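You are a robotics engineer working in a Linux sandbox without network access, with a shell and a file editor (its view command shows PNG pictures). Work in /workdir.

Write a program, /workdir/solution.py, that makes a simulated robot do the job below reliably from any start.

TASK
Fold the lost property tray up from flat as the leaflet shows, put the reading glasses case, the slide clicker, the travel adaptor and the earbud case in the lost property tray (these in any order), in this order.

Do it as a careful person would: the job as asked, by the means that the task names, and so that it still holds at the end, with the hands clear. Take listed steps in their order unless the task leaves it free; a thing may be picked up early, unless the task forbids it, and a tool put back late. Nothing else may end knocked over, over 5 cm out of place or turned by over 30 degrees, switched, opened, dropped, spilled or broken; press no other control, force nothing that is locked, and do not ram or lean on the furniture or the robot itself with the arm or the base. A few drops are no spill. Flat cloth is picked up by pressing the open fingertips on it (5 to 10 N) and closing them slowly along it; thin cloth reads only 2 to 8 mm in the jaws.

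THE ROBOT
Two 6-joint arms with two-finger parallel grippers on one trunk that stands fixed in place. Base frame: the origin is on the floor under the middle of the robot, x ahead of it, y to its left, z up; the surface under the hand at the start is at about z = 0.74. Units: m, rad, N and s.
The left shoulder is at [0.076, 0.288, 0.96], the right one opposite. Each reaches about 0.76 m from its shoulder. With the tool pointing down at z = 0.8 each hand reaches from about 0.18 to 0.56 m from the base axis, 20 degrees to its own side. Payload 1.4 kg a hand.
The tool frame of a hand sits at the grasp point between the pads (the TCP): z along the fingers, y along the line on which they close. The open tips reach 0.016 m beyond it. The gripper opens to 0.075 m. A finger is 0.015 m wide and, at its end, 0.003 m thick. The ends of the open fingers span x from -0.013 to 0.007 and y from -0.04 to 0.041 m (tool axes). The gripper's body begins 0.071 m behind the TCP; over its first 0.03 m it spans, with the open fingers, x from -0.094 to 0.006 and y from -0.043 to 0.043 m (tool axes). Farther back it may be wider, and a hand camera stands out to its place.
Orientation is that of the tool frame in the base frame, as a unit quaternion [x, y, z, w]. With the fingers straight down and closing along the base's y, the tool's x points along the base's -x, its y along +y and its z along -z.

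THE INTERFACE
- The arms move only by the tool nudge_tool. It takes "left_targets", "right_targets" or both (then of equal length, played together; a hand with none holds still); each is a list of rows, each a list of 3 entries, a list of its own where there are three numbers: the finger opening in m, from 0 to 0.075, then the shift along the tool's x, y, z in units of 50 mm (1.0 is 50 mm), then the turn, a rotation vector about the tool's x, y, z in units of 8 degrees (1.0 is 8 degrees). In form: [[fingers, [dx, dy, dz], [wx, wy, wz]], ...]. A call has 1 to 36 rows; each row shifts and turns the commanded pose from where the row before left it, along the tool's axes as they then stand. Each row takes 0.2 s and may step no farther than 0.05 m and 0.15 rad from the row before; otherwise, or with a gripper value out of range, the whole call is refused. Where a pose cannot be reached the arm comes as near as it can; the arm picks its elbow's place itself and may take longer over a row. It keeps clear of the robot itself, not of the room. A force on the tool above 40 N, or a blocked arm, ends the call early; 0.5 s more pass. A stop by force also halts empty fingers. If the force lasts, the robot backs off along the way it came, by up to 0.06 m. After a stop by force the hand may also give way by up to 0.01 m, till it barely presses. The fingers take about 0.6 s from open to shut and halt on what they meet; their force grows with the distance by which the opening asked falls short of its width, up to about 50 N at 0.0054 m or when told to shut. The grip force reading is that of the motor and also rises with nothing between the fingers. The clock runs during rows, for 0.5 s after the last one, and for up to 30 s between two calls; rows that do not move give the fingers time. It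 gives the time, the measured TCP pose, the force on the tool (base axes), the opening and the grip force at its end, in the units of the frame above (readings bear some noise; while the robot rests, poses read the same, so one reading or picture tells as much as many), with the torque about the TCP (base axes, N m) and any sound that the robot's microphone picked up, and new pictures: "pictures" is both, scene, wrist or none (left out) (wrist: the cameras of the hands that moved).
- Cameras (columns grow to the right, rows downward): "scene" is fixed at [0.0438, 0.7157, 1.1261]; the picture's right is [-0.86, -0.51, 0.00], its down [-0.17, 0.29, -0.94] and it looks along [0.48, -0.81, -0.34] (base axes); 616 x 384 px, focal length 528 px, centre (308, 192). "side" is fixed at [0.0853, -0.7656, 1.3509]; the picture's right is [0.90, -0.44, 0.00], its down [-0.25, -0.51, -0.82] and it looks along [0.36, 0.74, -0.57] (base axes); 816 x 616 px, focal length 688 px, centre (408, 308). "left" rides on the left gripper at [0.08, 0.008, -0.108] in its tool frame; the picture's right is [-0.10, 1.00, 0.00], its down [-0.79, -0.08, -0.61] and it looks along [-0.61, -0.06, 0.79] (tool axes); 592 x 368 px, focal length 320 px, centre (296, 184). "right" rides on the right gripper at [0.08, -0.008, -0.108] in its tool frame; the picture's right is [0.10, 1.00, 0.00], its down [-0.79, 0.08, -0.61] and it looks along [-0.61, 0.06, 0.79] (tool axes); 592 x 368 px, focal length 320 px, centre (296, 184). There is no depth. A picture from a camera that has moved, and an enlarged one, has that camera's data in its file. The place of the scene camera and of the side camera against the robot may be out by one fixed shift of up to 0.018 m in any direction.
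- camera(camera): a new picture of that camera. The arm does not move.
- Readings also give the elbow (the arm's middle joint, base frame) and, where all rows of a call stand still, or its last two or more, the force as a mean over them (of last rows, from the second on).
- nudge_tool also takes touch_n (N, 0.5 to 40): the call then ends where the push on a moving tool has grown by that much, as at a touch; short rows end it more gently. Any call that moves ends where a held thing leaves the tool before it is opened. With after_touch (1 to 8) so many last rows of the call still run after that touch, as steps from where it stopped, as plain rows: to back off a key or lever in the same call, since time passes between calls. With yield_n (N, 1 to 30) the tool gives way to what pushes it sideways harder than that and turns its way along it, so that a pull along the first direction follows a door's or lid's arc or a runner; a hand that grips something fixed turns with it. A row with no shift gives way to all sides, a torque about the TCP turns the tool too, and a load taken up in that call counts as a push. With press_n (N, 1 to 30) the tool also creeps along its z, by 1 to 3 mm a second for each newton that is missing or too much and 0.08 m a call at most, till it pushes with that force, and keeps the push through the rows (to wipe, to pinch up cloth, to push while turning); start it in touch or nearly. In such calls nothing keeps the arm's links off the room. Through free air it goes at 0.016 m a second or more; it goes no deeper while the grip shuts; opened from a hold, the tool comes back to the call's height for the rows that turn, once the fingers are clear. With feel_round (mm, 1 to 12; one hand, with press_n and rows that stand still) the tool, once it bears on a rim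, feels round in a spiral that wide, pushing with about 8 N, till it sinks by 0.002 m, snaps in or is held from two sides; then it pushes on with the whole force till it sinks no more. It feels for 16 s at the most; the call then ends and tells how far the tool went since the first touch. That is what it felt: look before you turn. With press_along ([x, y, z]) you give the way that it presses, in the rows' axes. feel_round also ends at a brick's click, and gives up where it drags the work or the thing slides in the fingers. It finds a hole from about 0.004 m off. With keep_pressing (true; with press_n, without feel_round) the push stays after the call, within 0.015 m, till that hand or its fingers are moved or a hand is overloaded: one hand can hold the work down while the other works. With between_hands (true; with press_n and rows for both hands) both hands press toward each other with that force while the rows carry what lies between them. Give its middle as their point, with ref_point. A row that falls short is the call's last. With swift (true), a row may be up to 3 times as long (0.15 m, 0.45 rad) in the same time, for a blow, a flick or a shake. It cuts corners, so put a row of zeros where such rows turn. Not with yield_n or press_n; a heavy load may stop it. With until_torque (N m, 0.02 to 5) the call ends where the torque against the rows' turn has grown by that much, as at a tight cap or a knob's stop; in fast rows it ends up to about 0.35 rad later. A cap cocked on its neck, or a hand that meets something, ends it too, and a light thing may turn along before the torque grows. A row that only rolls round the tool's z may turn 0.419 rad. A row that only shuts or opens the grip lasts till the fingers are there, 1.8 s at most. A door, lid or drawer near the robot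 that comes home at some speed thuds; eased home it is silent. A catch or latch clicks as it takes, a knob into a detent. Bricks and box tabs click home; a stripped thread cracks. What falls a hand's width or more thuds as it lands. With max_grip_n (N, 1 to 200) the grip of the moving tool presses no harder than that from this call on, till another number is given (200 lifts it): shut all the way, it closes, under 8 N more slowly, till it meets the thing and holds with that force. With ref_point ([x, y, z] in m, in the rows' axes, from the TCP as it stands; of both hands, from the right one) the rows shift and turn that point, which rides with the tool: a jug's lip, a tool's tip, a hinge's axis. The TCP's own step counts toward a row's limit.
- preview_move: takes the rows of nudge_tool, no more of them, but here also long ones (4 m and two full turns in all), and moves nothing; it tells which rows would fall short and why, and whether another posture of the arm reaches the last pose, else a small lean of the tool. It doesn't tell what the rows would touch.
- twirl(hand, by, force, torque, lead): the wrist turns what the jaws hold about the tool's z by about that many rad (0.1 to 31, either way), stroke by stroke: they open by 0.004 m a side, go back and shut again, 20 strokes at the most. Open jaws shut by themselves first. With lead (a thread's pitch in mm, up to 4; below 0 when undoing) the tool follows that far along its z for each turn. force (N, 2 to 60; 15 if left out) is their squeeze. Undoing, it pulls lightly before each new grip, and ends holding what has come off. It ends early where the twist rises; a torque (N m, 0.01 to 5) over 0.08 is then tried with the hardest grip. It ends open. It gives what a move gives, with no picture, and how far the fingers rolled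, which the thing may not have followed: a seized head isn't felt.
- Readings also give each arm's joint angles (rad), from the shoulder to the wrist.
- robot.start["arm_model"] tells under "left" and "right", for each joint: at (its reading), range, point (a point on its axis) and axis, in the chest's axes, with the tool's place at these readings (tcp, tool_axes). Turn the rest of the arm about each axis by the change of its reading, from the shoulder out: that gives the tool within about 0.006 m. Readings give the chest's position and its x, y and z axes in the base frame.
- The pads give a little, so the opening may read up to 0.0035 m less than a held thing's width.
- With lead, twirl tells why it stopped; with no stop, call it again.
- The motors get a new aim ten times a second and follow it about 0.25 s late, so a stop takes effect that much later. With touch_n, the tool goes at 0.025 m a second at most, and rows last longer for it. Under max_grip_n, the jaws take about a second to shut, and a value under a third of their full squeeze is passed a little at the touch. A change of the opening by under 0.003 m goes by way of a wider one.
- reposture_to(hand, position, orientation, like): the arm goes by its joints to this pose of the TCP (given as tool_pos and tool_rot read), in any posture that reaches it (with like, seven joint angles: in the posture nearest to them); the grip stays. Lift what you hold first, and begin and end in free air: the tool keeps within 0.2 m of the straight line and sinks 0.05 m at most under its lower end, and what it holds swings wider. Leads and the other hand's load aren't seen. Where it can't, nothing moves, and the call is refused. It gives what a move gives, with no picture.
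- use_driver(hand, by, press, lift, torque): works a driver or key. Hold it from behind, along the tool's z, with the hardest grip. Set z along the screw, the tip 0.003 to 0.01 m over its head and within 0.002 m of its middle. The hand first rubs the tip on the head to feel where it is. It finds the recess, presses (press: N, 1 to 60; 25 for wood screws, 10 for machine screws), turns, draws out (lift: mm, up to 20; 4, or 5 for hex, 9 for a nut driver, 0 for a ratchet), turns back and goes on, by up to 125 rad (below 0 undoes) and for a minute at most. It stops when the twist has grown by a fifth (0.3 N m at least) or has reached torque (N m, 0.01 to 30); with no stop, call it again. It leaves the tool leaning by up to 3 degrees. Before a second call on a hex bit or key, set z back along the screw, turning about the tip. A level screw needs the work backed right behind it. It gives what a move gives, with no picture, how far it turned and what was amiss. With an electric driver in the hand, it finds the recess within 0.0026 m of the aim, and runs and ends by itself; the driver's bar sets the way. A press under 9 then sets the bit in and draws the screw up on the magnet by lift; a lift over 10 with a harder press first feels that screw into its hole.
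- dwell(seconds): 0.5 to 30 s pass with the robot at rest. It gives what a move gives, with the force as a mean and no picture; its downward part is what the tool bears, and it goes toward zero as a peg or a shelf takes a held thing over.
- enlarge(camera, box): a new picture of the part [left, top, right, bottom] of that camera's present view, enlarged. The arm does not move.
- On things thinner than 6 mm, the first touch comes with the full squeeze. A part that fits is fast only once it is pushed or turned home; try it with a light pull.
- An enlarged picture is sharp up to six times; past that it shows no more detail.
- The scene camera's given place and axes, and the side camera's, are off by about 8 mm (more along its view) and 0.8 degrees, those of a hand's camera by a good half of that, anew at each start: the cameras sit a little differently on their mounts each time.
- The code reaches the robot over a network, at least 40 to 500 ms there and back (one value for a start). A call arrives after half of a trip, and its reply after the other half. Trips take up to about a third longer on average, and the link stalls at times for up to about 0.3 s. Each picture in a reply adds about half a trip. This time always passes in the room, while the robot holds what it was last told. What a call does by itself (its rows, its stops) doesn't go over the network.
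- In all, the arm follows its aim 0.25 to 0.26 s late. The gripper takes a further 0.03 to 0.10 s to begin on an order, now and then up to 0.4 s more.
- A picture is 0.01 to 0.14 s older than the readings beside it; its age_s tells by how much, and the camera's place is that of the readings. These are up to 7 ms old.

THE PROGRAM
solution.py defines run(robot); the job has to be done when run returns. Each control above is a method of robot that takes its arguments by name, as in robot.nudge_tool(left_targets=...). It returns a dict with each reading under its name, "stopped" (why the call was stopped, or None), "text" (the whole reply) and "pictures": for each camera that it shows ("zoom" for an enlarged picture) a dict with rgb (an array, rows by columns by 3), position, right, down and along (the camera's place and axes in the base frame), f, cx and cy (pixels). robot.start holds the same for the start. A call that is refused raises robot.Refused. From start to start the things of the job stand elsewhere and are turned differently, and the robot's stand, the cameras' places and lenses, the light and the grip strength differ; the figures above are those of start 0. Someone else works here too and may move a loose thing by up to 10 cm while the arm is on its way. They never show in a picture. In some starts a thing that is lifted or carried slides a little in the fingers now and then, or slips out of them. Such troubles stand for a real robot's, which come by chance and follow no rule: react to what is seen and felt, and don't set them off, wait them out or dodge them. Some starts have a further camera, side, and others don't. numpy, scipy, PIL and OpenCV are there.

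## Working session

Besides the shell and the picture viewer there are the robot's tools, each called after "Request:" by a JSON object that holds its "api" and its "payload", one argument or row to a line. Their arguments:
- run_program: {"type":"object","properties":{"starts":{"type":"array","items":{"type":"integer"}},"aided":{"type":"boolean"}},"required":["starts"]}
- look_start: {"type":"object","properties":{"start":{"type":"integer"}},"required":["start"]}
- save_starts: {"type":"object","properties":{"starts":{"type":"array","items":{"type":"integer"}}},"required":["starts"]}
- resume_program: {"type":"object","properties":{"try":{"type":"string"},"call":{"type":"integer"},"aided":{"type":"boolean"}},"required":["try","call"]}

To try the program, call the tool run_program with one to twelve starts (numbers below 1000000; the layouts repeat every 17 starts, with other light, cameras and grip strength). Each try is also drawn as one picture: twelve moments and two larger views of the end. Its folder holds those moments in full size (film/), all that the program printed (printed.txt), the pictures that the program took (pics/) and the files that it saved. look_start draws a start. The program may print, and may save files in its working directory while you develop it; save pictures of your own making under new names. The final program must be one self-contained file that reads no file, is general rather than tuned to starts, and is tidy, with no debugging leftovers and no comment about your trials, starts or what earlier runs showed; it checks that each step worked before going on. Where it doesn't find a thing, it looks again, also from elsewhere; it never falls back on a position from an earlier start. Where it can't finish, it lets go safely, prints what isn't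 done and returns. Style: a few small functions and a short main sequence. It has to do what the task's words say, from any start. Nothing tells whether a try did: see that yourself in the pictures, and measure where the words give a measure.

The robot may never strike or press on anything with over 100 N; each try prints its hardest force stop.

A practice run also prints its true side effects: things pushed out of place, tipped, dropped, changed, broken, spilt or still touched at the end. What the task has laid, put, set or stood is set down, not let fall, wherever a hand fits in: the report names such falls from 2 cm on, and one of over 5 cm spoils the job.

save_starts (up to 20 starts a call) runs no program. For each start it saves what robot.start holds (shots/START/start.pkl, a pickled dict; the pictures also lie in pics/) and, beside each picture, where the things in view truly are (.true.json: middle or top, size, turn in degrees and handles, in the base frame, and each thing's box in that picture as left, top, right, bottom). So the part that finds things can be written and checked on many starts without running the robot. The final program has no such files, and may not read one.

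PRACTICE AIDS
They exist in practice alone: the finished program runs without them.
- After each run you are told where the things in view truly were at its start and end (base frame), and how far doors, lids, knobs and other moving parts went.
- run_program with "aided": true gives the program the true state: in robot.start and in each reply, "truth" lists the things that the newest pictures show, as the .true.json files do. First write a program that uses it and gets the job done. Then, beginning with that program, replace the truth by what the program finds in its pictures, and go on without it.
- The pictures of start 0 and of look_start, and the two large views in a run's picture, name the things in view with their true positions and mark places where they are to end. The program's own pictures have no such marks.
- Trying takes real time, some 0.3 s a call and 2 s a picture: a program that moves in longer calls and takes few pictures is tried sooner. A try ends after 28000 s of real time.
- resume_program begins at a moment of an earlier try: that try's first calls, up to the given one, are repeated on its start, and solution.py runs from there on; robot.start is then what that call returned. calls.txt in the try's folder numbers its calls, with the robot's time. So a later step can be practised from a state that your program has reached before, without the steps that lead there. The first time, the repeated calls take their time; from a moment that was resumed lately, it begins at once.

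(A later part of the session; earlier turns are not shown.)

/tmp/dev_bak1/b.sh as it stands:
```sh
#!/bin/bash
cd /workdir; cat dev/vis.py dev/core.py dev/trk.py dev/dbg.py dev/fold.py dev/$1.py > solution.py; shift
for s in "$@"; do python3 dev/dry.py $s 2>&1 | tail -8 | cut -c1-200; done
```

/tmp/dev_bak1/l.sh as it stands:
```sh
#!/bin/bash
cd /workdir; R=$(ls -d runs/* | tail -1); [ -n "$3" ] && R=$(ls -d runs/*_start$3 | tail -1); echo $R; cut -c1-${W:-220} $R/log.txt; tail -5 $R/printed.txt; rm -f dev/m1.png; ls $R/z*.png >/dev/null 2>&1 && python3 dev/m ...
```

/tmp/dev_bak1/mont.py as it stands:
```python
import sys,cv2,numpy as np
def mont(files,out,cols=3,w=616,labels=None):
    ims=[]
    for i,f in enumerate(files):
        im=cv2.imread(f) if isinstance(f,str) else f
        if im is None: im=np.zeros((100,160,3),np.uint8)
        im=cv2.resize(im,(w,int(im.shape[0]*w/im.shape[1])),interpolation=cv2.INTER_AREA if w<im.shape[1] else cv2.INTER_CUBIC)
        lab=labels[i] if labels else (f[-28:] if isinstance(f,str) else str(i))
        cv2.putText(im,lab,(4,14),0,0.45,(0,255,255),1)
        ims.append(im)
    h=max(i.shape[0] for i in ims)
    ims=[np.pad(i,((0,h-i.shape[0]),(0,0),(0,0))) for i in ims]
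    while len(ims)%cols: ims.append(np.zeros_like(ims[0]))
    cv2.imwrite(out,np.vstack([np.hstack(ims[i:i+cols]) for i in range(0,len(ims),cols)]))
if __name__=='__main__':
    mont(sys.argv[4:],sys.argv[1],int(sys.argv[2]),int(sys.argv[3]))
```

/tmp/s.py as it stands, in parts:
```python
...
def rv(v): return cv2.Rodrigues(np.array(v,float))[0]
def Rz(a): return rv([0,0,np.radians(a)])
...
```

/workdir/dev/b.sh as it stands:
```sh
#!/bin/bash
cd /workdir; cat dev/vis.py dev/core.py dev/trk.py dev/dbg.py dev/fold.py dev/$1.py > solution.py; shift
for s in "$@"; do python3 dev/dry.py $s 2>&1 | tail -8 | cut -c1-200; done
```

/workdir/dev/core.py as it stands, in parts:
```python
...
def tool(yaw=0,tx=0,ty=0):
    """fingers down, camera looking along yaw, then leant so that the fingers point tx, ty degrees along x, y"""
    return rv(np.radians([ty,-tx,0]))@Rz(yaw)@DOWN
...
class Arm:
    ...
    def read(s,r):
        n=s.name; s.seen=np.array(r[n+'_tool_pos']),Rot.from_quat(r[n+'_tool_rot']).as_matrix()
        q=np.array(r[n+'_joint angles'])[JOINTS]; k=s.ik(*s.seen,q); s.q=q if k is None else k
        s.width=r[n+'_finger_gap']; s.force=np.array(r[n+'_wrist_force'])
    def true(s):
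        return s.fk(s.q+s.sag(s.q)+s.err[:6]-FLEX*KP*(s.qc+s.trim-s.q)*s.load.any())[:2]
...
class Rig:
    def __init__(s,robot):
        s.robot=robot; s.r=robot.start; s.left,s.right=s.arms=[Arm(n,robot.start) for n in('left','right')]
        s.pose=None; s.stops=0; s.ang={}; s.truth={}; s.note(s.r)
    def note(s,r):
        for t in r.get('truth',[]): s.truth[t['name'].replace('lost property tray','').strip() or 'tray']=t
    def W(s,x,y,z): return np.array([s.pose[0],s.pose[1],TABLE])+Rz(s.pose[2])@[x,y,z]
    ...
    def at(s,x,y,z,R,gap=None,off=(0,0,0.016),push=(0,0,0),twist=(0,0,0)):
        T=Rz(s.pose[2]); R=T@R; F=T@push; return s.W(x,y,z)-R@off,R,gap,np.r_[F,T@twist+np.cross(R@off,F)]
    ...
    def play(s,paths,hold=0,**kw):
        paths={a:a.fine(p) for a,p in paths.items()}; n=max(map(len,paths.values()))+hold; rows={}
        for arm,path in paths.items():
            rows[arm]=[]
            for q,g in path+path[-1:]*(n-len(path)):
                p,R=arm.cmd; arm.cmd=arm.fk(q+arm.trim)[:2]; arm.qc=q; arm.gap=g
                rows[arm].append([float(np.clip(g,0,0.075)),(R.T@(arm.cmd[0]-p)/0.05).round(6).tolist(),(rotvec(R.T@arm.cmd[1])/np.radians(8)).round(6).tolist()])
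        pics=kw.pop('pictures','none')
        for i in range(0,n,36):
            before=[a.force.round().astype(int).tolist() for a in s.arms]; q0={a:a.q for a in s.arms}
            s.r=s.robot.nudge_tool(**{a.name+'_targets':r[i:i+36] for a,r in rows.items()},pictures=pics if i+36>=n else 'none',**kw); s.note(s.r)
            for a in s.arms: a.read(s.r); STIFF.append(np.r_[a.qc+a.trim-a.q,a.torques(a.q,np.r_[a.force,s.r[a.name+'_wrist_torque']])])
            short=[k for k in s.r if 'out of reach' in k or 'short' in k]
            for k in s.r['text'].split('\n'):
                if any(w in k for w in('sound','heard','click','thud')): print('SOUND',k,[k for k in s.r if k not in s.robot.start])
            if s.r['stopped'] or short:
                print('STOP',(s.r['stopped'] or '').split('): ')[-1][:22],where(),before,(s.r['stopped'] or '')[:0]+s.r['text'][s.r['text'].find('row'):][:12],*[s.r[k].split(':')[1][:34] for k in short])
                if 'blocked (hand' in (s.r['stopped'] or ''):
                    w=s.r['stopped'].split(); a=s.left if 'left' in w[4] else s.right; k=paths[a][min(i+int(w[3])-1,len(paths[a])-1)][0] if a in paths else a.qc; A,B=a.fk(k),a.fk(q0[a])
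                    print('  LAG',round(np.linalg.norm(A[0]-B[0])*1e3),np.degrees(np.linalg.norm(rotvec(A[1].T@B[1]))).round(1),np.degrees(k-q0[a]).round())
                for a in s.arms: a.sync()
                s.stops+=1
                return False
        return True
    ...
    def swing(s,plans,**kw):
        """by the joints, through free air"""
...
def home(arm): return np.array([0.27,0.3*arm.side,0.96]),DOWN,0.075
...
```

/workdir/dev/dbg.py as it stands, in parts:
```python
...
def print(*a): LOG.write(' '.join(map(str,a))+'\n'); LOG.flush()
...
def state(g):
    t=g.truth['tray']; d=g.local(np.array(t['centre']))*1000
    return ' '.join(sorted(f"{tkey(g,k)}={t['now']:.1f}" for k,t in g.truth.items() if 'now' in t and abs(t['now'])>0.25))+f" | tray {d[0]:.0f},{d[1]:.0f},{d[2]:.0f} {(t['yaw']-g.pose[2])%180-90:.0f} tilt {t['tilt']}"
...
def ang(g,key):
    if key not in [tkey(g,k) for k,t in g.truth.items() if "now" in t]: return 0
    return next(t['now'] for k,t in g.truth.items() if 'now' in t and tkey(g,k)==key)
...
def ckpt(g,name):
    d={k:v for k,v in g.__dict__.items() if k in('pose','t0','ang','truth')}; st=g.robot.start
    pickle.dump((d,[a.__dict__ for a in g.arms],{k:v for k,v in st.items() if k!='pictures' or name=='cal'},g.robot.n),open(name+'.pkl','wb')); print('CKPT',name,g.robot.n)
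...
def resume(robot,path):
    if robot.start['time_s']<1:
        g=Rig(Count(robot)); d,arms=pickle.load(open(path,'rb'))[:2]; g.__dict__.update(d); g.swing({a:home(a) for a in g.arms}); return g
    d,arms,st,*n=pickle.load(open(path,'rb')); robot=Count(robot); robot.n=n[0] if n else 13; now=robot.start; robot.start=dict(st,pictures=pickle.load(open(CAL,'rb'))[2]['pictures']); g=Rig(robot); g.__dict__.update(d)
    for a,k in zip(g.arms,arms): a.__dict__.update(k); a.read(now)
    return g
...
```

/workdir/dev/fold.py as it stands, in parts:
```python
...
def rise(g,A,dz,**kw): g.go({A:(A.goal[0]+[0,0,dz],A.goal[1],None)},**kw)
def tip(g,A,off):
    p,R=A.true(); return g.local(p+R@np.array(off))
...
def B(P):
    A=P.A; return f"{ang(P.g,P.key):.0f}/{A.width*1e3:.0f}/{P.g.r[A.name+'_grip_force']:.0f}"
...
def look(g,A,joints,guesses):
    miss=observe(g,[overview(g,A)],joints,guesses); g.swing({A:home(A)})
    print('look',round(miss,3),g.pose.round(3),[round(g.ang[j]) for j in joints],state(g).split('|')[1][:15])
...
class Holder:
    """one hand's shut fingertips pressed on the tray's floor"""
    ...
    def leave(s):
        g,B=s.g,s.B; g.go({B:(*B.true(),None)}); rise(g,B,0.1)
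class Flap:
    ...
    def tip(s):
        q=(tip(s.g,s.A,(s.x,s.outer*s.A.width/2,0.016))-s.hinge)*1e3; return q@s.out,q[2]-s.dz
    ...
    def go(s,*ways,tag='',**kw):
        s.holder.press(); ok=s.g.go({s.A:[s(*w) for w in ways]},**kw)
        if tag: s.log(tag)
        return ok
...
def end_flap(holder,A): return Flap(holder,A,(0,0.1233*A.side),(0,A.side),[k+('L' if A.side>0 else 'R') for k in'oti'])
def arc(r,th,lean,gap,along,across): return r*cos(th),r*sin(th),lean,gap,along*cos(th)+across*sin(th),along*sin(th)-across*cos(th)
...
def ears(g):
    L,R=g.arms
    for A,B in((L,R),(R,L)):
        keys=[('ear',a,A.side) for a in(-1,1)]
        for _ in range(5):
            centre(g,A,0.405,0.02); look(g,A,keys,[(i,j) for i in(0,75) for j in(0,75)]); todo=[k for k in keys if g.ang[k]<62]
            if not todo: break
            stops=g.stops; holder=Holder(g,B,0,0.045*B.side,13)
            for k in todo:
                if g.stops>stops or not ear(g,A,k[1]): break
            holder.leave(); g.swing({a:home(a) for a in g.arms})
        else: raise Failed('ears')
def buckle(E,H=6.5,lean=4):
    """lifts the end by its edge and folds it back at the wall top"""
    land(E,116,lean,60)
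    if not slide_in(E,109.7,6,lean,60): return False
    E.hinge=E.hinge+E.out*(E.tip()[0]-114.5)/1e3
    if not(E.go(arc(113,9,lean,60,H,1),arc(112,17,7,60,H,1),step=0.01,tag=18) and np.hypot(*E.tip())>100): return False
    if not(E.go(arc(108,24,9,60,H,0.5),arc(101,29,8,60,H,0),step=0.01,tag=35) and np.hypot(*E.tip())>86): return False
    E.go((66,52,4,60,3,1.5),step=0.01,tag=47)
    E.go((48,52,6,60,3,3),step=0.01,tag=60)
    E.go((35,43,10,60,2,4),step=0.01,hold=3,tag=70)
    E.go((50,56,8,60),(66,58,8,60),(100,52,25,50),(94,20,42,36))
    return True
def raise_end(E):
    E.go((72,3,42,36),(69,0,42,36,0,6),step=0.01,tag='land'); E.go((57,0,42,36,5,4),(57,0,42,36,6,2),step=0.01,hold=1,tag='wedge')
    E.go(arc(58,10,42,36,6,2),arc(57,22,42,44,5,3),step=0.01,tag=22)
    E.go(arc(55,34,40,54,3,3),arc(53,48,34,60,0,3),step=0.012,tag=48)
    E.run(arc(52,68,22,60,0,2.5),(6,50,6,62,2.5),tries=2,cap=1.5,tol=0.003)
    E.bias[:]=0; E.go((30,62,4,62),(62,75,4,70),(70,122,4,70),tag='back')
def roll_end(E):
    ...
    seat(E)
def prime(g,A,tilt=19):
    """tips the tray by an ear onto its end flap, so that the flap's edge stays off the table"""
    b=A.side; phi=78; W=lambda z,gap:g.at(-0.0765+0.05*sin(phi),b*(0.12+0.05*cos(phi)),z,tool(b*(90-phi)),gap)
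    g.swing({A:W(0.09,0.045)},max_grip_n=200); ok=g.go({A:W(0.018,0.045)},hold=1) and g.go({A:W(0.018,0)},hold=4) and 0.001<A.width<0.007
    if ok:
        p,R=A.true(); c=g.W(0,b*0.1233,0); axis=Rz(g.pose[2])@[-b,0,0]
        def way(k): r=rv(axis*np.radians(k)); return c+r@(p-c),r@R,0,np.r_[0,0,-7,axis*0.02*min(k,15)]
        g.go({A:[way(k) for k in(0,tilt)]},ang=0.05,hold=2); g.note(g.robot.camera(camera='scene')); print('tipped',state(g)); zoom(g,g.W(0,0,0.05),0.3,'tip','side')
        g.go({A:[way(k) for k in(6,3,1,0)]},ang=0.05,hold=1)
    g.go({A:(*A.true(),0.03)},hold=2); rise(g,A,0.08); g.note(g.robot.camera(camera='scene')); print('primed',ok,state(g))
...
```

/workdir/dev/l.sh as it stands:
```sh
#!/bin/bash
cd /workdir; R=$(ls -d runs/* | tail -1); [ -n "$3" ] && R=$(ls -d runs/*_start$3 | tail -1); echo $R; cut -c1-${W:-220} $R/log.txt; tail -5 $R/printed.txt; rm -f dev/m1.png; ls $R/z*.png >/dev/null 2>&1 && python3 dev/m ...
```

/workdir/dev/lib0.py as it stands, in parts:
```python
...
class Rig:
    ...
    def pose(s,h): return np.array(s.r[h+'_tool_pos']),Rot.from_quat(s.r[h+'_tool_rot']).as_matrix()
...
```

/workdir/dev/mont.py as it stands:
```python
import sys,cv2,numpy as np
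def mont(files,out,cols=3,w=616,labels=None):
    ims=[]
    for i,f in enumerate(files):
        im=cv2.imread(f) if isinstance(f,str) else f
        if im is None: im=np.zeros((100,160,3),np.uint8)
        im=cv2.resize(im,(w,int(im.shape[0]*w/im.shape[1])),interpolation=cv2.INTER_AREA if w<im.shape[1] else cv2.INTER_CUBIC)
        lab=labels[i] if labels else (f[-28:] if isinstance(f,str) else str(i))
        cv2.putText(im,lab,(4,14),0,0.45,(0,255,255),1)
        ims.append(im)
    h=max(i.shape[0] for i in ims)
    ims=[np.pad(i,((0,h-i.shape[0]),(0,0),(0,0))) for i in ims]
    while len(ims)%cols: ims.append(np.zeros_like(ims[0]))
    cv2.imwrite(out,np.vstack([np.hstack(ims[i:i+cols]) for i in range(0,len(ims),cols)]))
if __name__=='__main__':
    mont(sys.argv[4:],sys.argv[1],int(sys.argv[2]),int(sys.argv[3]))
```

```bash
cd /workdir; W=200 dev/l.sh 3 600
```

```text
runs/098_start11
STOP the held thing left th  [[-1, -1, 3], [0, -1, 18]] row 4 (left 
22 [6. 4.] 21.6 0.4 [89.5, 70.1, 105.1]  tray -2,-10,1 -1 tilt 0
hard [2. 4.] 8.7 36.6 [90.0, 70.3, 109.8]  tray -2,-10,1 -1 tilt 0
up [ 9. 19.] 17.4 0.2 [89.8, 69.6, 108.9]  tray -2,-10,1 -1 tilt 0
pinch7 [ 3. 19.] 8.9 18.1 [90.0, 70.5, 109.6]  tray -2,-10,1 -1 tilt 0
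10 [ 3. 19.] 8.9 18.8 [90.0, 71.0, 109.0]  tray -2,-10,1 -1 tilt 0
16 [ 2. 20.] 9.0 18.7 [90.0, 74.5, 105.7]  tray -2,-10,1 -1 tilt 0
SOUND heard: click, click ["left joints allow a turn about the tool's z of", 'heard']
22 [ 2. 19.] 9.1 19.1 [90.0, 79.9, 100.5]  tray -2,-10,1 -1 tilt 0
open [11.  5.] 18.2 0.2 [89.6, 80.5, 99.1]  tray -2,-10,1 -1 tilt 0
press [-2. 59.] 0.0 39.6 [89.5, 82.9, 96.3]  tray -2,-10,1 -1 tilt 0
off [11. 87.] 24.0 0.2 [89.5, 83.2, 96.0]  tray -2,-10,1 -1 tilt 0
```

```bash
cd /workdir; python3 - <<'E'
s=open('dev/fold.py').read()
s=s[:s.index("def prime(")]+'''def seat(E):
    """pinches the inner wall home and draws it down till its tabs click"""
    g,A=E.g,E.A; clicks=g.clicks
    if E.tip()[1]>14: return False
    for _ in range(2):
        if E.go(*[(3,3,0,k,0,3,0.25) for k in(32,27,22)if k<A.width*1e3],(3,3,0,18,0,3,0.25),hold=1,tag=22): break
    for _ in range(2):
        if E.go((3,3,0,0,0,3,0.1),hold=5,tag='hard'): break
    mid=E.tip()[0]-A.width*500; E.bias[:]=0
    if not 0.006<A.width<0.012: return False
    for z,n in((22,7),(30,10),(20,12)):
        E.go((mid+9,6,0,18),hold=2,max_grip_n=200); E.go((mid+9,z,0,18)); E.go((mid,z,0,0),hold=7,max_grip_n=n,tag='light')
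        for v in(12,18,23,27): E.go((mid,z-5,0,0,0,v),hold=1,step=0.004,tag=v)
        E.go((mid,z-5,0,0,0,3)); E.go((mid+9,z-5,0,18),hold=2,max_grip_n=200)
        if g.clicks>=clicks+2: break
    else: return False
    E.go((mid+9,70,0,18)); E.go((mid-3,68,0,1),hold=2); E.go((mid-3,55,0,1,0,3),(mid-3,52,0,1,0,24),step=0.005,hold=2,tag='press'); E.go((mid-3,60,0,1))
    return True
def prime(g,A,a=-1,tilt=22):
    """tips the tray by a long wall onto its end flap, so that the flap's edge stays off the table"""
    b=A.side; W=lambda z,gap:g.at(a*0.079,b*(0.09+z/7),z,tool(-90*b)@rv([0,-0.14,0]),gap)
    g.swing({A:W(0.09,0.045)},max_grip_n=200); ok=g.go({A:W(0.018,0.045)},hold=1) and g.go({A:W(0.018,0)},hold=4) and 0.001<A.width<0.007
    if ok:
        p,R=A.true(); c=g.W(0,b*0.1233,0); axis=Rz(g.pose[2])@[-b,0,0]
        def way(k): r=rv(axis*np.radians(k)); return c+r@(p-c),r@R,0,np.r_[0,0,-0.3*min(k,15),axis*0.03*min(k,15)]
        g.go({A:[way(k) for k in(0,8,16,tilt)]},ang=0.06,hold=2); g.note(g.robot.camera(camera='scene')); print('tipped',state(g))
        g.go({A:[way(k) for k in(12,6,3,1,0)]},ang=0.06,hold=1)
    g.go({A:(*A.true(),0.03)},hold=2); rise(g,A,0.08); g.note(g.robot.camera(camera='scene')); print('primed',ok,state(g))
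def end(g,A,B):
    keys=[(k,A.side) for k in('outer','top','inner')]
    for i in range(3):
        prime(g,A); g.ang[keys[0]]=4; look(g,A,[],[()]); Hd=Holder(g,B,0,0.045*B.side,16); E=end_flap(Hd,A); ok=buckle(E)
        if ok: raise_end(E); done=roll_end(E); g.ang.update(zip(keys,(90,85,95) if done else (50,53,50))); print('DONE',done)
        E.bias[:]=0; u,z=E.tip(); E.go((u,z+20,0,A.gap*1e3),(u,max(z+50,110),0,A.gap*1e3),max_grip_n=200)
        Hd.leave(); g.swing({a:home(a) for a in g.arms}); print(state(g))
        if ok: break
'''
s=s.replace("    seat(E)\n","    return seat(E)\n")
open('dev/fold.py','w').write(s)
s=open('dev/core.py').read()
s=s.replace("""            for k in s.r['text'].split('\\n'):
                if any(w in k for w in('sound','heard','click','thud')): print('SOUND',k,[k for k in s.r if k not in s.robot.start])
""","""            if 'heard' in s.r: print('SOUND',s.r['heard']); s.clicks+=str(s.r['heard']).count('click')
""").replace("s.stops=0;","s.stops=s.clicks=0;")
open('dev/core.py','w').write(s)
E
cat > dev/e47.py <<'E'
def run(robot):
    g=resume(robot,'/workdir/runs/090_start11/ears.pkl'); L,R=g.arms
    global PEEK
    try:
        PEEK=1
        for A,B in((R,L),(L,R)): end(g,A,B)
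        ckpt(g,'ends')
    except (Unreachable,Failed) as e: print(e)
E
dev/b.sh e47 11
```

```text
dry done; closest (0.115, 57) calls 131
```

Request:
{"api": "resume_program", "payload": {
  "try": "090_start11",
  "call": 249,
  "aided": true
}}

```text
start 11: the program ran to its end; ended at 794 s after 171 calls; force stops 0; side effects: none; picture: runs/099_start11/film.png
truly, at the start (base frame, m): lost property tray middle [0.368, 0.009, 0.741], turned -74.0 degrees; reading glasses case middle [0.391, 0.394, 0.756], turned -175.0 degrees; lost property tray inside top [0.372, 0.01, 0.743], turned -74.0 degrees; slide clicker middle [0.329, -0.398, 0.75], turned -16.0 degrees; travel adaptor middle [0.238, -0.315, 0.759], turned 21.0 degrees; earbud case middle [0.224, 0.302, 0.752], turned 58.0 degrees; lost property tray right front ear middle [0.314, -0.168, 0.741], turned to 0.0 degrees (shut 90.0, open 0.0); lost property tray front wall middle [0.269, -0.02, 0.741], turned to 0.0 degrees (shut 90.0, open 0.0); lost property tray right outer wall middle [0.411, -0.135, 0.741], turned to 0.0 degrees (shut 90.0, open 0.0); lost property tray left outer wall middle [0.326, 0.153, 0.741], turned to 0.0 degrees (shut 90.0, open 0.0); lost property tray left wall top middle [0.317, 0.182, 0.741], turned to 0.0 degrees (shut 90.0, open 0.0); lost property tray right wall top middle [0.419, -0.163, 0.741], turned to 0.0 degrees (shut 90.0, open 0.0); lost property tray left inner wall middle [0.309, 0.21, 0.741], turned to 0.0 degrees (shut 90.0, open 0.0); lost property tray left front ear middle [0.227, 0.128, 0.741], turned to 0.0 degrees (shut 90.0, open 0.0); lost property tray right inner wall middle [0.427, -0.191, 0.741], turned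 to 0.0 degrees (shut 90.0, open 0.0); lost property tray left back ear middle [0.422, 0.186, 0.741], turned to 0.0 degrees (shut 90.0, open 0.0)
truly, at the end (base frame, m): lost property tray middle [0.396, 0.003, 0.741], turned -88.0 degrees; reading glasses case middle [0.391, 0.394, 0.756], turned -175.0 degrees; lost property tray inside top [0.4, 0.003, 0.743], turned -88.0 degrees; slide clicker middle [0.329, -0.398, 0.75], turned -16.0 degrees; travel adaptor middle [0.238, -0.315, 0.759], turned 21.0 degrees; earbud case middle [0.224, 0.302, 0.752], turned 58.0 degrees; lost property tray left front ear middle [0.347, 0.135, 0.767], turned to 65.5 degrees (shut 90.0, open 0.0); lost property tray left inner wall middle [0.391, 0.212, 0.742], turned to -0.2 degrees (shut 90.0, open 0.0); lost property tray left wall top middle [0.392, 0.182, 0.742], turned to -0.4 degrees (shut 90.0, open 0.0); lost property tray right front ear middle [0.357, -0.119, 0.767], turned to 89.6 degrees (shut 90.0, open 0.0); lost property tray right wall top middle [0.4, -0.118, 0.795], turned to 90.0 degrees (shut 90.0, open 0.0); lost property tray left outer wall middle [0.392, 0.152, 0.742], turned to 0.3 degrees (shut 90.0, open 0.0); lost property tray right outer wall middle [0.4, -0.121, 0.768], turned to 89.4 degrees (shut 90.0, open 0.0); lost property tray left back ear middle [0.438, 0.131, 0.769], turned to 77.1 degrees (shut 90.0, open 0.0); lost property tray right inner wall middle [0.399, -0.114, 0.768], turned to 89.2 degrees (shut 90.0, open 0.0); lost property tray right back ear middle [0.444, -0.116, 0.769], turned to 89.6 degrees (shut 90.0, open 0.0)
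truly, parts that move: lost property tray right front ear turns from 90 (shut) to 0 (open) degrees: 0 at the start, 0 to 105.7 on the way, 89.6 at the end; lost property tray front wall turns from 90 (shut) to 0 (open) degrees: 0 at the start, 0 to 90.2 on the way, 89 at the end; lost property tray right outer wall turns from 90 (shut) to 0 (open) degrees: 0 at the start, 0 to 90 on the way, 89.4 at the end; lost property tray left outer wall turns from 90 (shut) to 0 (open) degrees: 0 at the start, 0 to 13.9 on the way, 0.3 at the end; lost property tray left wall top turns from 90 (shut) to 0 (open) degrees: 0 at the start, -0.4 to 9.6 on the way, -0.4 at the end; lost property tray right wall top turns from 90 (shut) to 0 (open) degrees: 0 at the start, 0 to 99.7 on the way, 90 at the end; lost property tray left inner wall turns from 90 (shut) to 0 (open) degrees: 0 at the start, -0.2 to 8.8 on the way, -0.2 at the end; lost property tray left front ear turns from 90 (shut) to 0 (open) degrees: 0 at the start, 0 to 77.6 on the way, 65.5 at the end
```

```bash
cd /workdir; W=130 dev/l.sh 2 600 | grep -v '^ (\| back\| round\| land'
```

```text
runs/099_start11
tipped F=85.5 N=87.8 eFL=77.5 eFR=77.6 eNL=77.5 eNR=78.3 oL=0.5 oR=21.1 | tray -3,-20,46 -2 tilt 21
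primed True F=85.5 N=79.2 eFL=77.5 eFR=77.6 eNL=77.5 eNR=77.5 oL=0.5 oR=7.0 | tray -2,-11,1 -2 tilt 0
look 0.049 [0.391 0.016 0.907] []  tray -3,-9,1 -
 in (115,-1,3) g60 b(0,-0) 1 0 0 | 86 79 78 78 y9 -1
 18 (109,31,6) g60 b(0,-0) 13 6 6 | 86 79 78 78 y9 -1
 35 (102,45,5) g60 b(0,-0) 14 13 12 | 86 79 78 78 y9 -1
 47 (78,57,1) g60 b(0,-0) 9 47 15 | 86 79 78 78 y9 -1
 60 (52,51,5) g60 b(0,-0) 14 71 12 | 86 79 78 78 y9 -1
 70 (38,42,9) g60 b(0,-0) 8 100 12 | 86 79 78 78 y9 -1
 wedge (48,3,43) g36 b(0,-0) 11 52 3 | 86 79 78 77 y8 -1
 22 (40,21,45) g45 b(0,-0) 34 51 2 | 84 79 78 77 y8 -1
 48 (31,37,35) g60 b(0,-0) 54 51 2 | 81 78 81 79 y8 -1
 35 (27,69,0) g54 b(0,-0) 76 78 7 | 80 77 89 96 y8 -1
 floor (4,7,-0) g36 b(-1,-3) 89 98 51 | 86 87 90 90 y8 -1
STOP the held thing left th seat:685<roll_end:679<end:712 [[0, 1, 18], [0, 0, 3]] row 5 (right
 22 (8,5,-1) g18 b(-1,-3) 90 78 101 | 86 84 90 90 y9 -1
 22 (12,4,-2) g18 b(-1,-3) 90 80 99 | 86 85 90 90 y9 -1
SOUND click, click
 hard (4,3,-0) g8 b(-1,-3) 90 81 100 | 86 85 90 90 y9 -1
 light (4,21,-0) g9 b(0,-0) 90 81 99 | 86 85 90 90 y9 -1
 12 (4,24,0) g9 b(0,-0) 90 81 99 | 86 85 90 90 y9 -1
 18 (4,26,0) g9 b(0,-0) 90 81 99 | 86 85 90 90 y9 -1
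 23 (6,25,-0) g9 b(0,-0) 90 81 99 | 86 85 90 90 y9 -1
 27 (6,23,-0) g9 b(0,-0) 90 82 99 | 86 85 90 90 y9 -1
 press (0,56,-1) g0 b(0,-0) 90 90 89 | 86 85 90 90 y9 -1
DONE True
F=86.0 N=85.1 eFL=77.2 eFR=89.6 eNL=77.2 eNR=89.6 iR=89.2 oL=0.6 oR=89.4 tR=90.1 | tray -4,-9,1 -1 tilt 0
tipped F=86.0 N=86.6 eFL=77.2 eFR=89.6 eNL=68.0 eNR=89.6 iL=0.3 iR=89.2 oL=13.9 oR=89.4 tL=5.4 tR=90.0 | tray -4,-1,48 -2 tilt 20
primed True F=86.0 N=89.4 eFL=77.2 eFR=89.6 eNL=62.5 eNR=89.6 iL=0.3 iR=89.2 oL=0.6 oR=89.4 tL=1.2 tR=90.0 | tray -3,-9,1 -1 tilt 
look 0.045 [0.394 0.016 1.835] []  tray -7,-9,1 -
 in (109,-1,3) g60 b(0,-0) 0 0 0 | 86 89 77 62 y-9 -2
 18 (86,29,11) g60 b(0,-0) 0 0 0 | 86 89 77 62 y-9 -2
F=86.0 N=89.4 eFL=77.2 eFR=89.6 eNL=62.5 eNR=89.6 iR=89.2 oR=89.4 tR=90.0 | tray -7,-9,1 -2 tilt 0
tipped F=86.0 N=86.0 eFL=77.2 eFR=89.6 eNL=63.9 eNR=89.6 iL=0.3 iR=89.2 oL=13.0 oR=89.4 tL=5.1 tR=90.0 | tray -3,0,45 -2 tilt 18
primed True F=86.0 N=89.2 eFL=77.2 eFR=89.6 eNL=63.9 eNR=89.6 iL=0.3 iR=89.2 oL=0.7 oR=89.4 tL=1.3 tR=90.0 | tray -3,-12,1 -1 tilt
look 0.047 [0.398 0.014 2.697] []  tray -7,-9,1 -
 in (108,-1,3) g60 b(0,-0) 0 0 0 | 86 89 77 64 y-9 -2
 18 (89,30,10) g60 b(0,-0) 0 0 0 | 86 89 77 64 y-9 -2
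F=85.9 N=89.2 eFL=77.1 eFR=89.6 eNL=63.9 eNR=89.6 iR=89.2 oR=89.4 tR=90.0 | tray -7,-9,1 -2 tilt 0
tipped F=85.9 N=85.9 eFL=77.1 eFR=89.6 eNL=65.4 eNR=89.6 iL=0.3 iR=89.2 oL=13.9 oR=89.4 tL=5.1 tR=90.0 | tray -2,-1,47 -2 tilt 19
primed True F=85.9 N=89.4 eFL=77.1 eFR=89.6 eNL=65.4 eNR=89.6 iL=0.3 iR=89.2 oL=0.7 oR=89.4 tL=1.3 tR=90.0 | tray -3,-12,1 -1 tilt
look 0.047 [0.401 0.012 3.245] []  tray -6,-9,1 -
 in (109,-1,3) g60 b(0,-0) 0 0 0 | 86 89 77 65 y-9 -1
 18 (110,29,4) g60 b(0,-0) 7 10 9 | 86 89 77 66 y-9 -1
 35 (64,42,12) g60 b(0,-0) 0 0 0 | 86 89 77 66 y-9 -1
F=85.9 N=89.0 eFL=77.1 eFR=89.6 eNL=65.5 eNR=89.6 iR=89.2 oL=0.3 oR=89.4 tL=-0.4 tR=90.0 | tray -6,-8,1 -1 tilt 0
CKPT ends 420
```

```bash
cd /workdir; python3 - <<'E'
s=open('dev/fold.py').read()
s=s.replace("def buckle(E,H=6.5,lean=4)","def buckle(E,H=6.5,lean=10)").replace("arc(112,17,7,60,H,1)","arc(112,16,lean,60,H,0.5)").replace("arc(108,24,9,60,H,0.5),arc(101,29,8,60,H,0)","arc(108,22,lean,60,H,0),arc(101,27,8,60,H,-0.5)")
s=s.replace("E.go((66,52,4,60,3,1.5)","E.go((66,50,4,60,3,2)")
s=s.replace("b*(0.09+z/7)","b*(0.083+z/7)").replace("-0.3*min(k,15)","-0.55*min(k,15)").replace("axis*0.03*min(k,15)","axis*0.035*min(k,15)")
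s=s.replace("prime(g,A); g.ang[keys[0]]=4; look(g,A,[],[()]); Hd","prime(g,A); g.ang[keys[0]]=4; Hd")
s=s.replace("""    for z,n in((22,7),(30,10),(20,12)):
""","""    for z,n in((22,7),(30,10),(20,12)):
        if g.clicks>=clicks+2: break
""").replace("""        if g.clicks>=clicks+2: break
    else: return False
    E.go((mid+9,70,0,18))""","""    if g.clicks<clicks+2: return False
    E.go((mid+9,8,0,18),hold=2); E.go((mid+9,70,0,18))""")
open('dev/fold.py','w').write(s)
s=open('dev/e47.py').read().replace("((R,L),(L,R))","((L,R),(R,L))")
open('dev/e47.py','w').write(s)
E
dev/b.sh e47 11
```

```text
dry done; closest (0.048, 11) calls 127
```

Request:
{"api": "resume_program", "payload": {
  "try": "090_start11",
  "call": 249,
  "aided": true
}}

```text
start 11: the program ran to its end; ended at 785 s after 191 calls; force stops 1, the hardest at 40 N; side effects: none; picture: runs/100_start11/film.png
truly, at the start (base frame, m): lost property tray middle [0.368, 0.009, 0.741], turned -74.0 degrees; reading glasses case middle [0.391, 0.394, 0.756], turned -175.0 degrees; lost property tray inside top [0.372, 0.01, 0.743], turned -74.0 degrees; slide clicker middle [0.329, -0.398, 0.75], turned -16.0 degrees; travel adaptor middle [0.238, -0.315, 0.759], turned 21.0 degrees; earbud case middle [0.224, 0.302, 0.752], turned 58.0 degrees; lost property tray right front ear middle [0.314, -0.168, 0.741], turned to 0.0 degrees (shut 90.0, open 0.0); lost property tray front wall middle [0.269, -0.02, 0.741], turned to 0.0 degrees (shut 90.0, open 0.0); lost property tray right outer wall middle [0.411, -0.135, 0.741], turned to 0.0 degrees (shut 90.0, open 0.0); lost property tray left outer wall middle [0.326, 0.153, 0.741], turned to 0.0 degrees (shut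 90.0, open 0.0); lost property tray left wall top middle [0.317, 0.182, 0.741], turned to 0.0 degrees (shut 90.0, open 0.0); lost property tray right wall top middle [0.419, -0.163, 0.741], turned to 0.0 degrees (shut 90.0, open 0.0); lost property tray left inner wall middle [0.309, 0.21, 0.741], turned to 0.0 degrees (shut 90.0, open 0.0); lost property tray left front ear middle [0.227, 0.128, 0.741], turned to 0.0 degrees (shut 90.0, open 0.0); lost property tray right inner wall middle [0.427, -0.191, 0.741], turned to 0.0 degrees (shut 90.0, open 0.0); lost property tray left back ear middle [0.422, 0.186, 0.741], turned to 0.0 degrees (shut 90.0, open 0.0)
truly, at the end (base frame, m): lost property tray middle [0.385, 0.007, 0.741], turned -90.0 degrees; reading glasses case middle [0.391, 0.394, 0.756], turned -175.0 degrees; lost property tray inside top [0.389, 0.007, 0.743], turned -90.0 degrees; slide clicker middle [0.329, -0.398, 0.75], turned -16.0 degrees; travel adaptor middle [0.238, -0.315, 0.759], turned 21.0 degrees; earbud case middle [0.224, 0.302, 0.752], turned 58.0 degrees; lost property tray left wall top middle [0.385, 0.128, 0.795], turned to 90.1 degrees (shut 90.0, open 0.0); lost property tray left front ear middle [0.342, 0.128, 0.769], turned to 89.6 degrees (shut 90.0, open 0.0); lost property tray left outer wall middle [0.385, 0.131, 0.768], turned to 89.4 degrees (shut 90.0, open 0.0); lost property tray left inner wall middle [0.385, 0.124, 0.768], turned to 89.1 degrees (shut 90.0, open 0.0); lost property tray right wall top middle [0.384, -0.113, 0.795], turned to 83.3 degrees (shut 90.0, open 0.0); lost property tray right front ear middle [0.34, -0.112, 0.769], turned to 89.6 degrees (shut 90.0, open 0.0); lost property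 tray left back ear middle [0.429, 0.127, 0.769], turned to 89.6 degrees (shut 90.0, open 0.0); lost property tray right outer wall middle [0.384, -0.116, 0.768], turned to 89.5 degrees (shut 90.0, open 0.0); lost property tray right inner wall middle [0.384, -0.109, 0.769], turned to 95.8 degrees (shut 90.0, open 0.0); lost property tray right back ear middle [0.428, -0.113, 0.769], turned to 89.6 degrees (shut 90.0, open 0.0)
truly, parts that move: lost property tray right front ear turns from 90 (shut) to 0 (open) degrees: 0 at the start, 0 to 91.1 on the way, 89.6 at the end; lost property tray front wall turns from 90 (shut) to 0 (open) degrees: 0 at the start, 0 to 91.2 on the way, 86 at the end; lost property tray right outer wall turns from 90 (shut) to 0 (open) degrees: 0 at the start, 0 to 90.5 on the way, 89.5 at the end; lost property tray left outer wall turns from 90 (shut) to 0 (open) degrees: 0 at the start, 0 to 91.1 on the way, 89.4 at the end; lost property tray left wall top turns from 90 (shut) to 0 (open) degrees: 0 at the start, 0 to 99.4 on the way, 90.1 at the end; lost property tray right wall top turns from 90 (shut) to 0 (open) degrees: 0 at the start, 0 to 99.1 on the way, 83.3 at the end; lost property tray left inner wall turns from 90 (shut) to 0 (open) degrees: 0 at the start, 0 to 109.4 on the way, 89.1 at the end; lost property tray left front ear turns from 90 (shut) to 0 (open) degrees: 0 at the start, 0 to 110.1 on the way, 89.6 at the end
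```

```bash
cd /workdir; W=130 dev/l.sh 2 600 | grep -v '^ (\| back\| round\| land'; cat dev/t3.py dev/t6.py
```

```text
runs/100_start11
tipped F=85.5 N=87.9 eFL=77.2 eFR=78.0 eNL=78.6 eNR=77.6 oL=21.1 oR=0.3 | tray -2,-3,46 -2 tilt 21
primed True F=85.5 N=79.2 eFL=77.2 eFR=78.0 eNL=77.6 eNR=77.6 oL=7.1 oR=0.3 | tray -2,-12,1 -2 tilt 0
 in (102,-0,11) g60 b(0,-0) 6 0 0 | 86 79 77 78 y-12 -2
 18 (109,25,10) g61 b(0,-0) 14 6 6 | 85 79 77 78 y-12 -2
 35 (100,40,6) g61 b(0,-0) 15 15 14 | 85 79 77 78 y-12 -2
 47 (68,51,3) g60 b(0,-0) 14 55 11 | 85 79 77 78 y-12 -2
 60 (56,49,4) g60 b(0,-0) 17 67 10 | 85 79 77 78 y-12 -2
 70 (43,40,8) g60 b(0,-0) 10 99 10 | 85 79 77 78 y-12 -2
 wedge (49,-0,43) g36 b(0,-0) 12 51 1 | 85 79 77 78 y-12 -2
 22 (40,20,45) g45 b(0,-0) 36 51 1 | 84 79 78 78 y-12 -2
 48 (31,34,35) g60 b(0,-0) 54 51 1 | 81 78 81 79 y-12 -2
 35 (26,66,0) g54 b(0,-0) 82 78 6 | 80 78 95 102 y-12 -2
 floor (3,4,-1) g37 b(-1,-1) 90 99 49 | 86 91 90 91 y-12 -2
STOP the held thing left th seat:685<roll_end:679<end:712 [[1, -1, 5], [0, -1, 18]] row 5 (left 
 22 (4,4,-1) g18 b(-1,-1) 89 74 96 | 86 84 90 90 y-13 -2
 22 (5,4,-1) g18 b(-1,-1) 89 74 96 | 86 84 90 90 y-13 -2
 hard (3,4,0) g8 b(-1,-1) 90 71 109 | 86 84 90 90 y-13 -2
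STOP the force on the tool  seat:692<roll_end:679<end:712 [[0, 0, 0], [1, 0, 18]] row 1 (right
 light (4,17,0) g10 b(0,-0) 90 69 109 | 86 84 90 90 y-12 -2
 12 (3,13,0) g10 b(0,-0) 90 70 109 | 86 84 90 90 y-12 -2
 18 (2,4,1) g10 b(0,-0) 90 69 109 | 86 84 90 90 y-12 -2
 23 (2,5,1) g10 b(0,-0) 90 76 103 | 86 84 90 90 y-12 -2
 27 (2,5,1) g10 b(0,-0) 90 77 103 | 86 84 90 90 y-12 -2
 light (4,28,0) g9 b(0,-0) 90 78 102 | 86 85 90 90 y-12 -2
SOUND click, click
 12 (3,25,0) g9 b(0,-0) 90 81 99 | 86 85 90 90 y-12 -2
 18 (3,13,0) g9 b(0,-0) 90 84 97 | 86 85 90 90 y-12 -2
 23 (3,4,0) g9 b(0,-0) 90 85 96 | 86 85 90 90 y-12 -2
 27 (3,5,0) g9 b(0,-0) 90 85 96 | 86 85 90 90 y-12 -2
 press (-2,58,-0) g0 b(0,-0) 90 90 89 | 86 85 90 90 y-12 -2
DONE True
F=86.0 N=85.1 eFL=89.6 eFR=77.7 eNL=89.6 eNR=77.2 iL=89.0 oL=89.4 oR=0.6 tL=90.2 | tray -2,-13,1 -2 tilt 0
tipped F=86.0 N=88.1 eFL=89.6 eFR=77.7 eNL=89.6 eNR=78.3 iL=89.0 oL=89.4 oR=20.0 tL=90.2 | tray -7,-20,43 -2 tilt 20
primed True F=86.0 N=89.5 eFL=89.6 eFR=77.7 eNL=89.6 eNR=77.5 iL=89.0 oL=89.4 oR=6.1 tL=90.2 | tray -5,-11,1 -2 tilt 0
 in (117,-1,8) g61 b(0,-0) 4 0 0 | 86 90 78 78 y11 -2
 18 (108,27,9) g61 b(0,-0) 13 7 6 | 86 90 78 78 y11 -2
 35 (101,42,5) g60 b(0,-0) 16 13 12 | 86 90 78 78 y11 -2
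 47 (92,54,-2) g60 b(0,-0) 16 25 14 | 86 90 78 78 y11 -2
 60 (61,52,2) g60 b(0,-0) 11 64 13 | 86 90 78 78 y11 -2
 70 (54,39,4) g60 b(0,-0) 7 83 10 | 86 90 78 78 y11 -2
 wedge (54,3,42) g36 b(0,-0) 8 42 1 | 86 88 78 78 y11 -2
 22 (51,19,41) g45 b(0,-0) 26 42 1 | 86 88 78 79 y11 -2
 48 (42,35,32) g60 b(0,-0) 44 42 1 | 86 88 82 82 y11 -2
 35 (34,66,-3) g54 b(0,-0) 85 74 6 | 85 86 89 89 y11 -2
 floor (5,3,-1) g37 b(2,-0) 90 99 49 | 85 86 90 90 y11 -2
 22 (6,3,-2) g19 b(2,-0) 90 75 94 | 85 86 90 90 y10 -2
 hard (6,2,-1) g9 b(2,-0) 90 75 106 | 85 86 90 90 y10 -2
SOUND click, click
 light (6,16,-1) g9 b(0,-0) 90 82 98 | 85 86 90 90 y10 -2
 12 (5,19,-1) g9 b(0,-0) 90 82 98 | 85 86 90 90 y10 -2
 18 (5,21,-1) g9 b(0,-0) 90 82 98 | 85 86 90 90 y10 -2
 23 (7,21,-1) g9 b(0,-0) 90 82 98 | 85 86 90 90 y10 -2
 27 (7,18,-1) g9 b(0,-0) 90 82 98 | 85 86 90 90 y10 -2
 press (33,-1,-8) g0 b(0,-0) 90 83 96 | 85 86 90 90 y10 -2
DONE True
F=85.3 N=86.0 eFL=89.6 eFR=89.6 eNL=89.6 eNR=89.6 iL=89.1 iR=95.8 oL=89.4 oR=89.5 tL=90.1 tR=83.3 | tray -5,-11,1 -2 tilt 0
CKPT ends 440
exec(open('/workdir/dev/t2.py').read().split('for psi in')[0])
np.set_printoptions(precision=2,suppress=True); L,R=g.arms; print(L.lo,L.hi)
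g.pose=np.array([0.42,0,0.]); P=Edge(g,L,(0.0765,0.095),(1,0),'')
for w in(P(0.014,0.07,-2.4,0.075),P(0.014,0.03,-2.4,0.075),P(0.014,0.003,-2.4,0.075,down=24,M=-0.7)): print(L.joints(w[0],w[1],L.at,-9,w[3]))
P=Edge(g,L,(-0.0765,0.095),(-1,0),'')
for r in(30,38,42,46): w=P(0.003,0.003,r,0,0.002,14,0.7); print(r,L.joints(w[0],w[1],L.at,-9,w[3]))
import json
def items(n):
    T={}
    for f in glob.glob(f'/workdir/shots/{n}/pics/*.true.json'):
        for t in json.load(open(f))['things']: T[t['name']]=t
    return T
def outline(t):
    a,b=np.array(t['size'][:2])/2; s=np.linspace(-1,1,9); Q=np.r_[np.c_[a*s,0*s+b],np.c_[a*s,0*s-b],np.c_[0*s+a,b*s],np.c_[0*s-a,b*s]]
    return Q@Rz(t['yaw'])[:2,:2].T+t['centre'][:2]
poly=np.array([(129,120),(124,167),(111,191),(73,191),(70,236)])/1e3; poly=np.r_[poly,poly[::-1]*[-1,1]]; poly=np.r_[poly,poly[::-1]*[1,-1]]
def clear(pose,Q):
    B=(poly@Rz(pose[2])[:2,:2].T+pose[:2]).astype(np.float32); return min(-cv2.pointPolygonTest(B,(float(q[0]),float(q[1])),True) for q in Q)
if __name__=='__main__':
  for n in range(17):
    T=items(n); t=T['lost property tray']; p=np.r_[t['centre'][:2],t['yaw']%180-90]; s=1 if p[1]+0.003*p[2]>0 else -1
    q=np.array([np.clip(p[0],0.38,0.415),s*np.clip(s*p[1],0.03,0.07),s*np.clip(s*p[2],0,8)])
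    out=[]
    for k,v in T.items():
        if 'tray' in k: continue
        Q=outline(v); c0=clear(p,Q); c=min(clear(p+(q-p)*f,Q) for f in np.linspace(0,1,9))
        if c<0.03: out.append(f'{k.split()[0]} {c0*1e3:.0f}->{c*1e3:.0f}')
    print(n,p,q,len([k for k in T if 'tray' not in k]),out)
__name__='x'; exec(open('/workdir/dev/vis.py').read()); import glob,json; src=open('/workdir/dev/t3.py').read(); exec(src[src.index('def items'):])
for n in range(17):
    T=items(n); t=T['lost property tray']; p=np.r_[t['centre'][:2],t['yaw']%180-90]; q=np.array([0.385,np.clip(p[1],-0.05,0.05),0]); out=[]
    for k,v in T.items():
        if 'tray' in k: continue
        Q=outline(v); c=min(clear(p+(q-p)*f,Q) for f in np.linspace(0,1,9)); l=np.array(v['centre'][:2])-q[:2]
        out.append(f"{k.split()[0][:3]}({v['centre'][0]:.2f},{v['centre'][1]:.2f},{v['yaw']:.0f}){c*1e3:.0f}")
    print(n,p.round(2).tolist(),*sorted(out))
```

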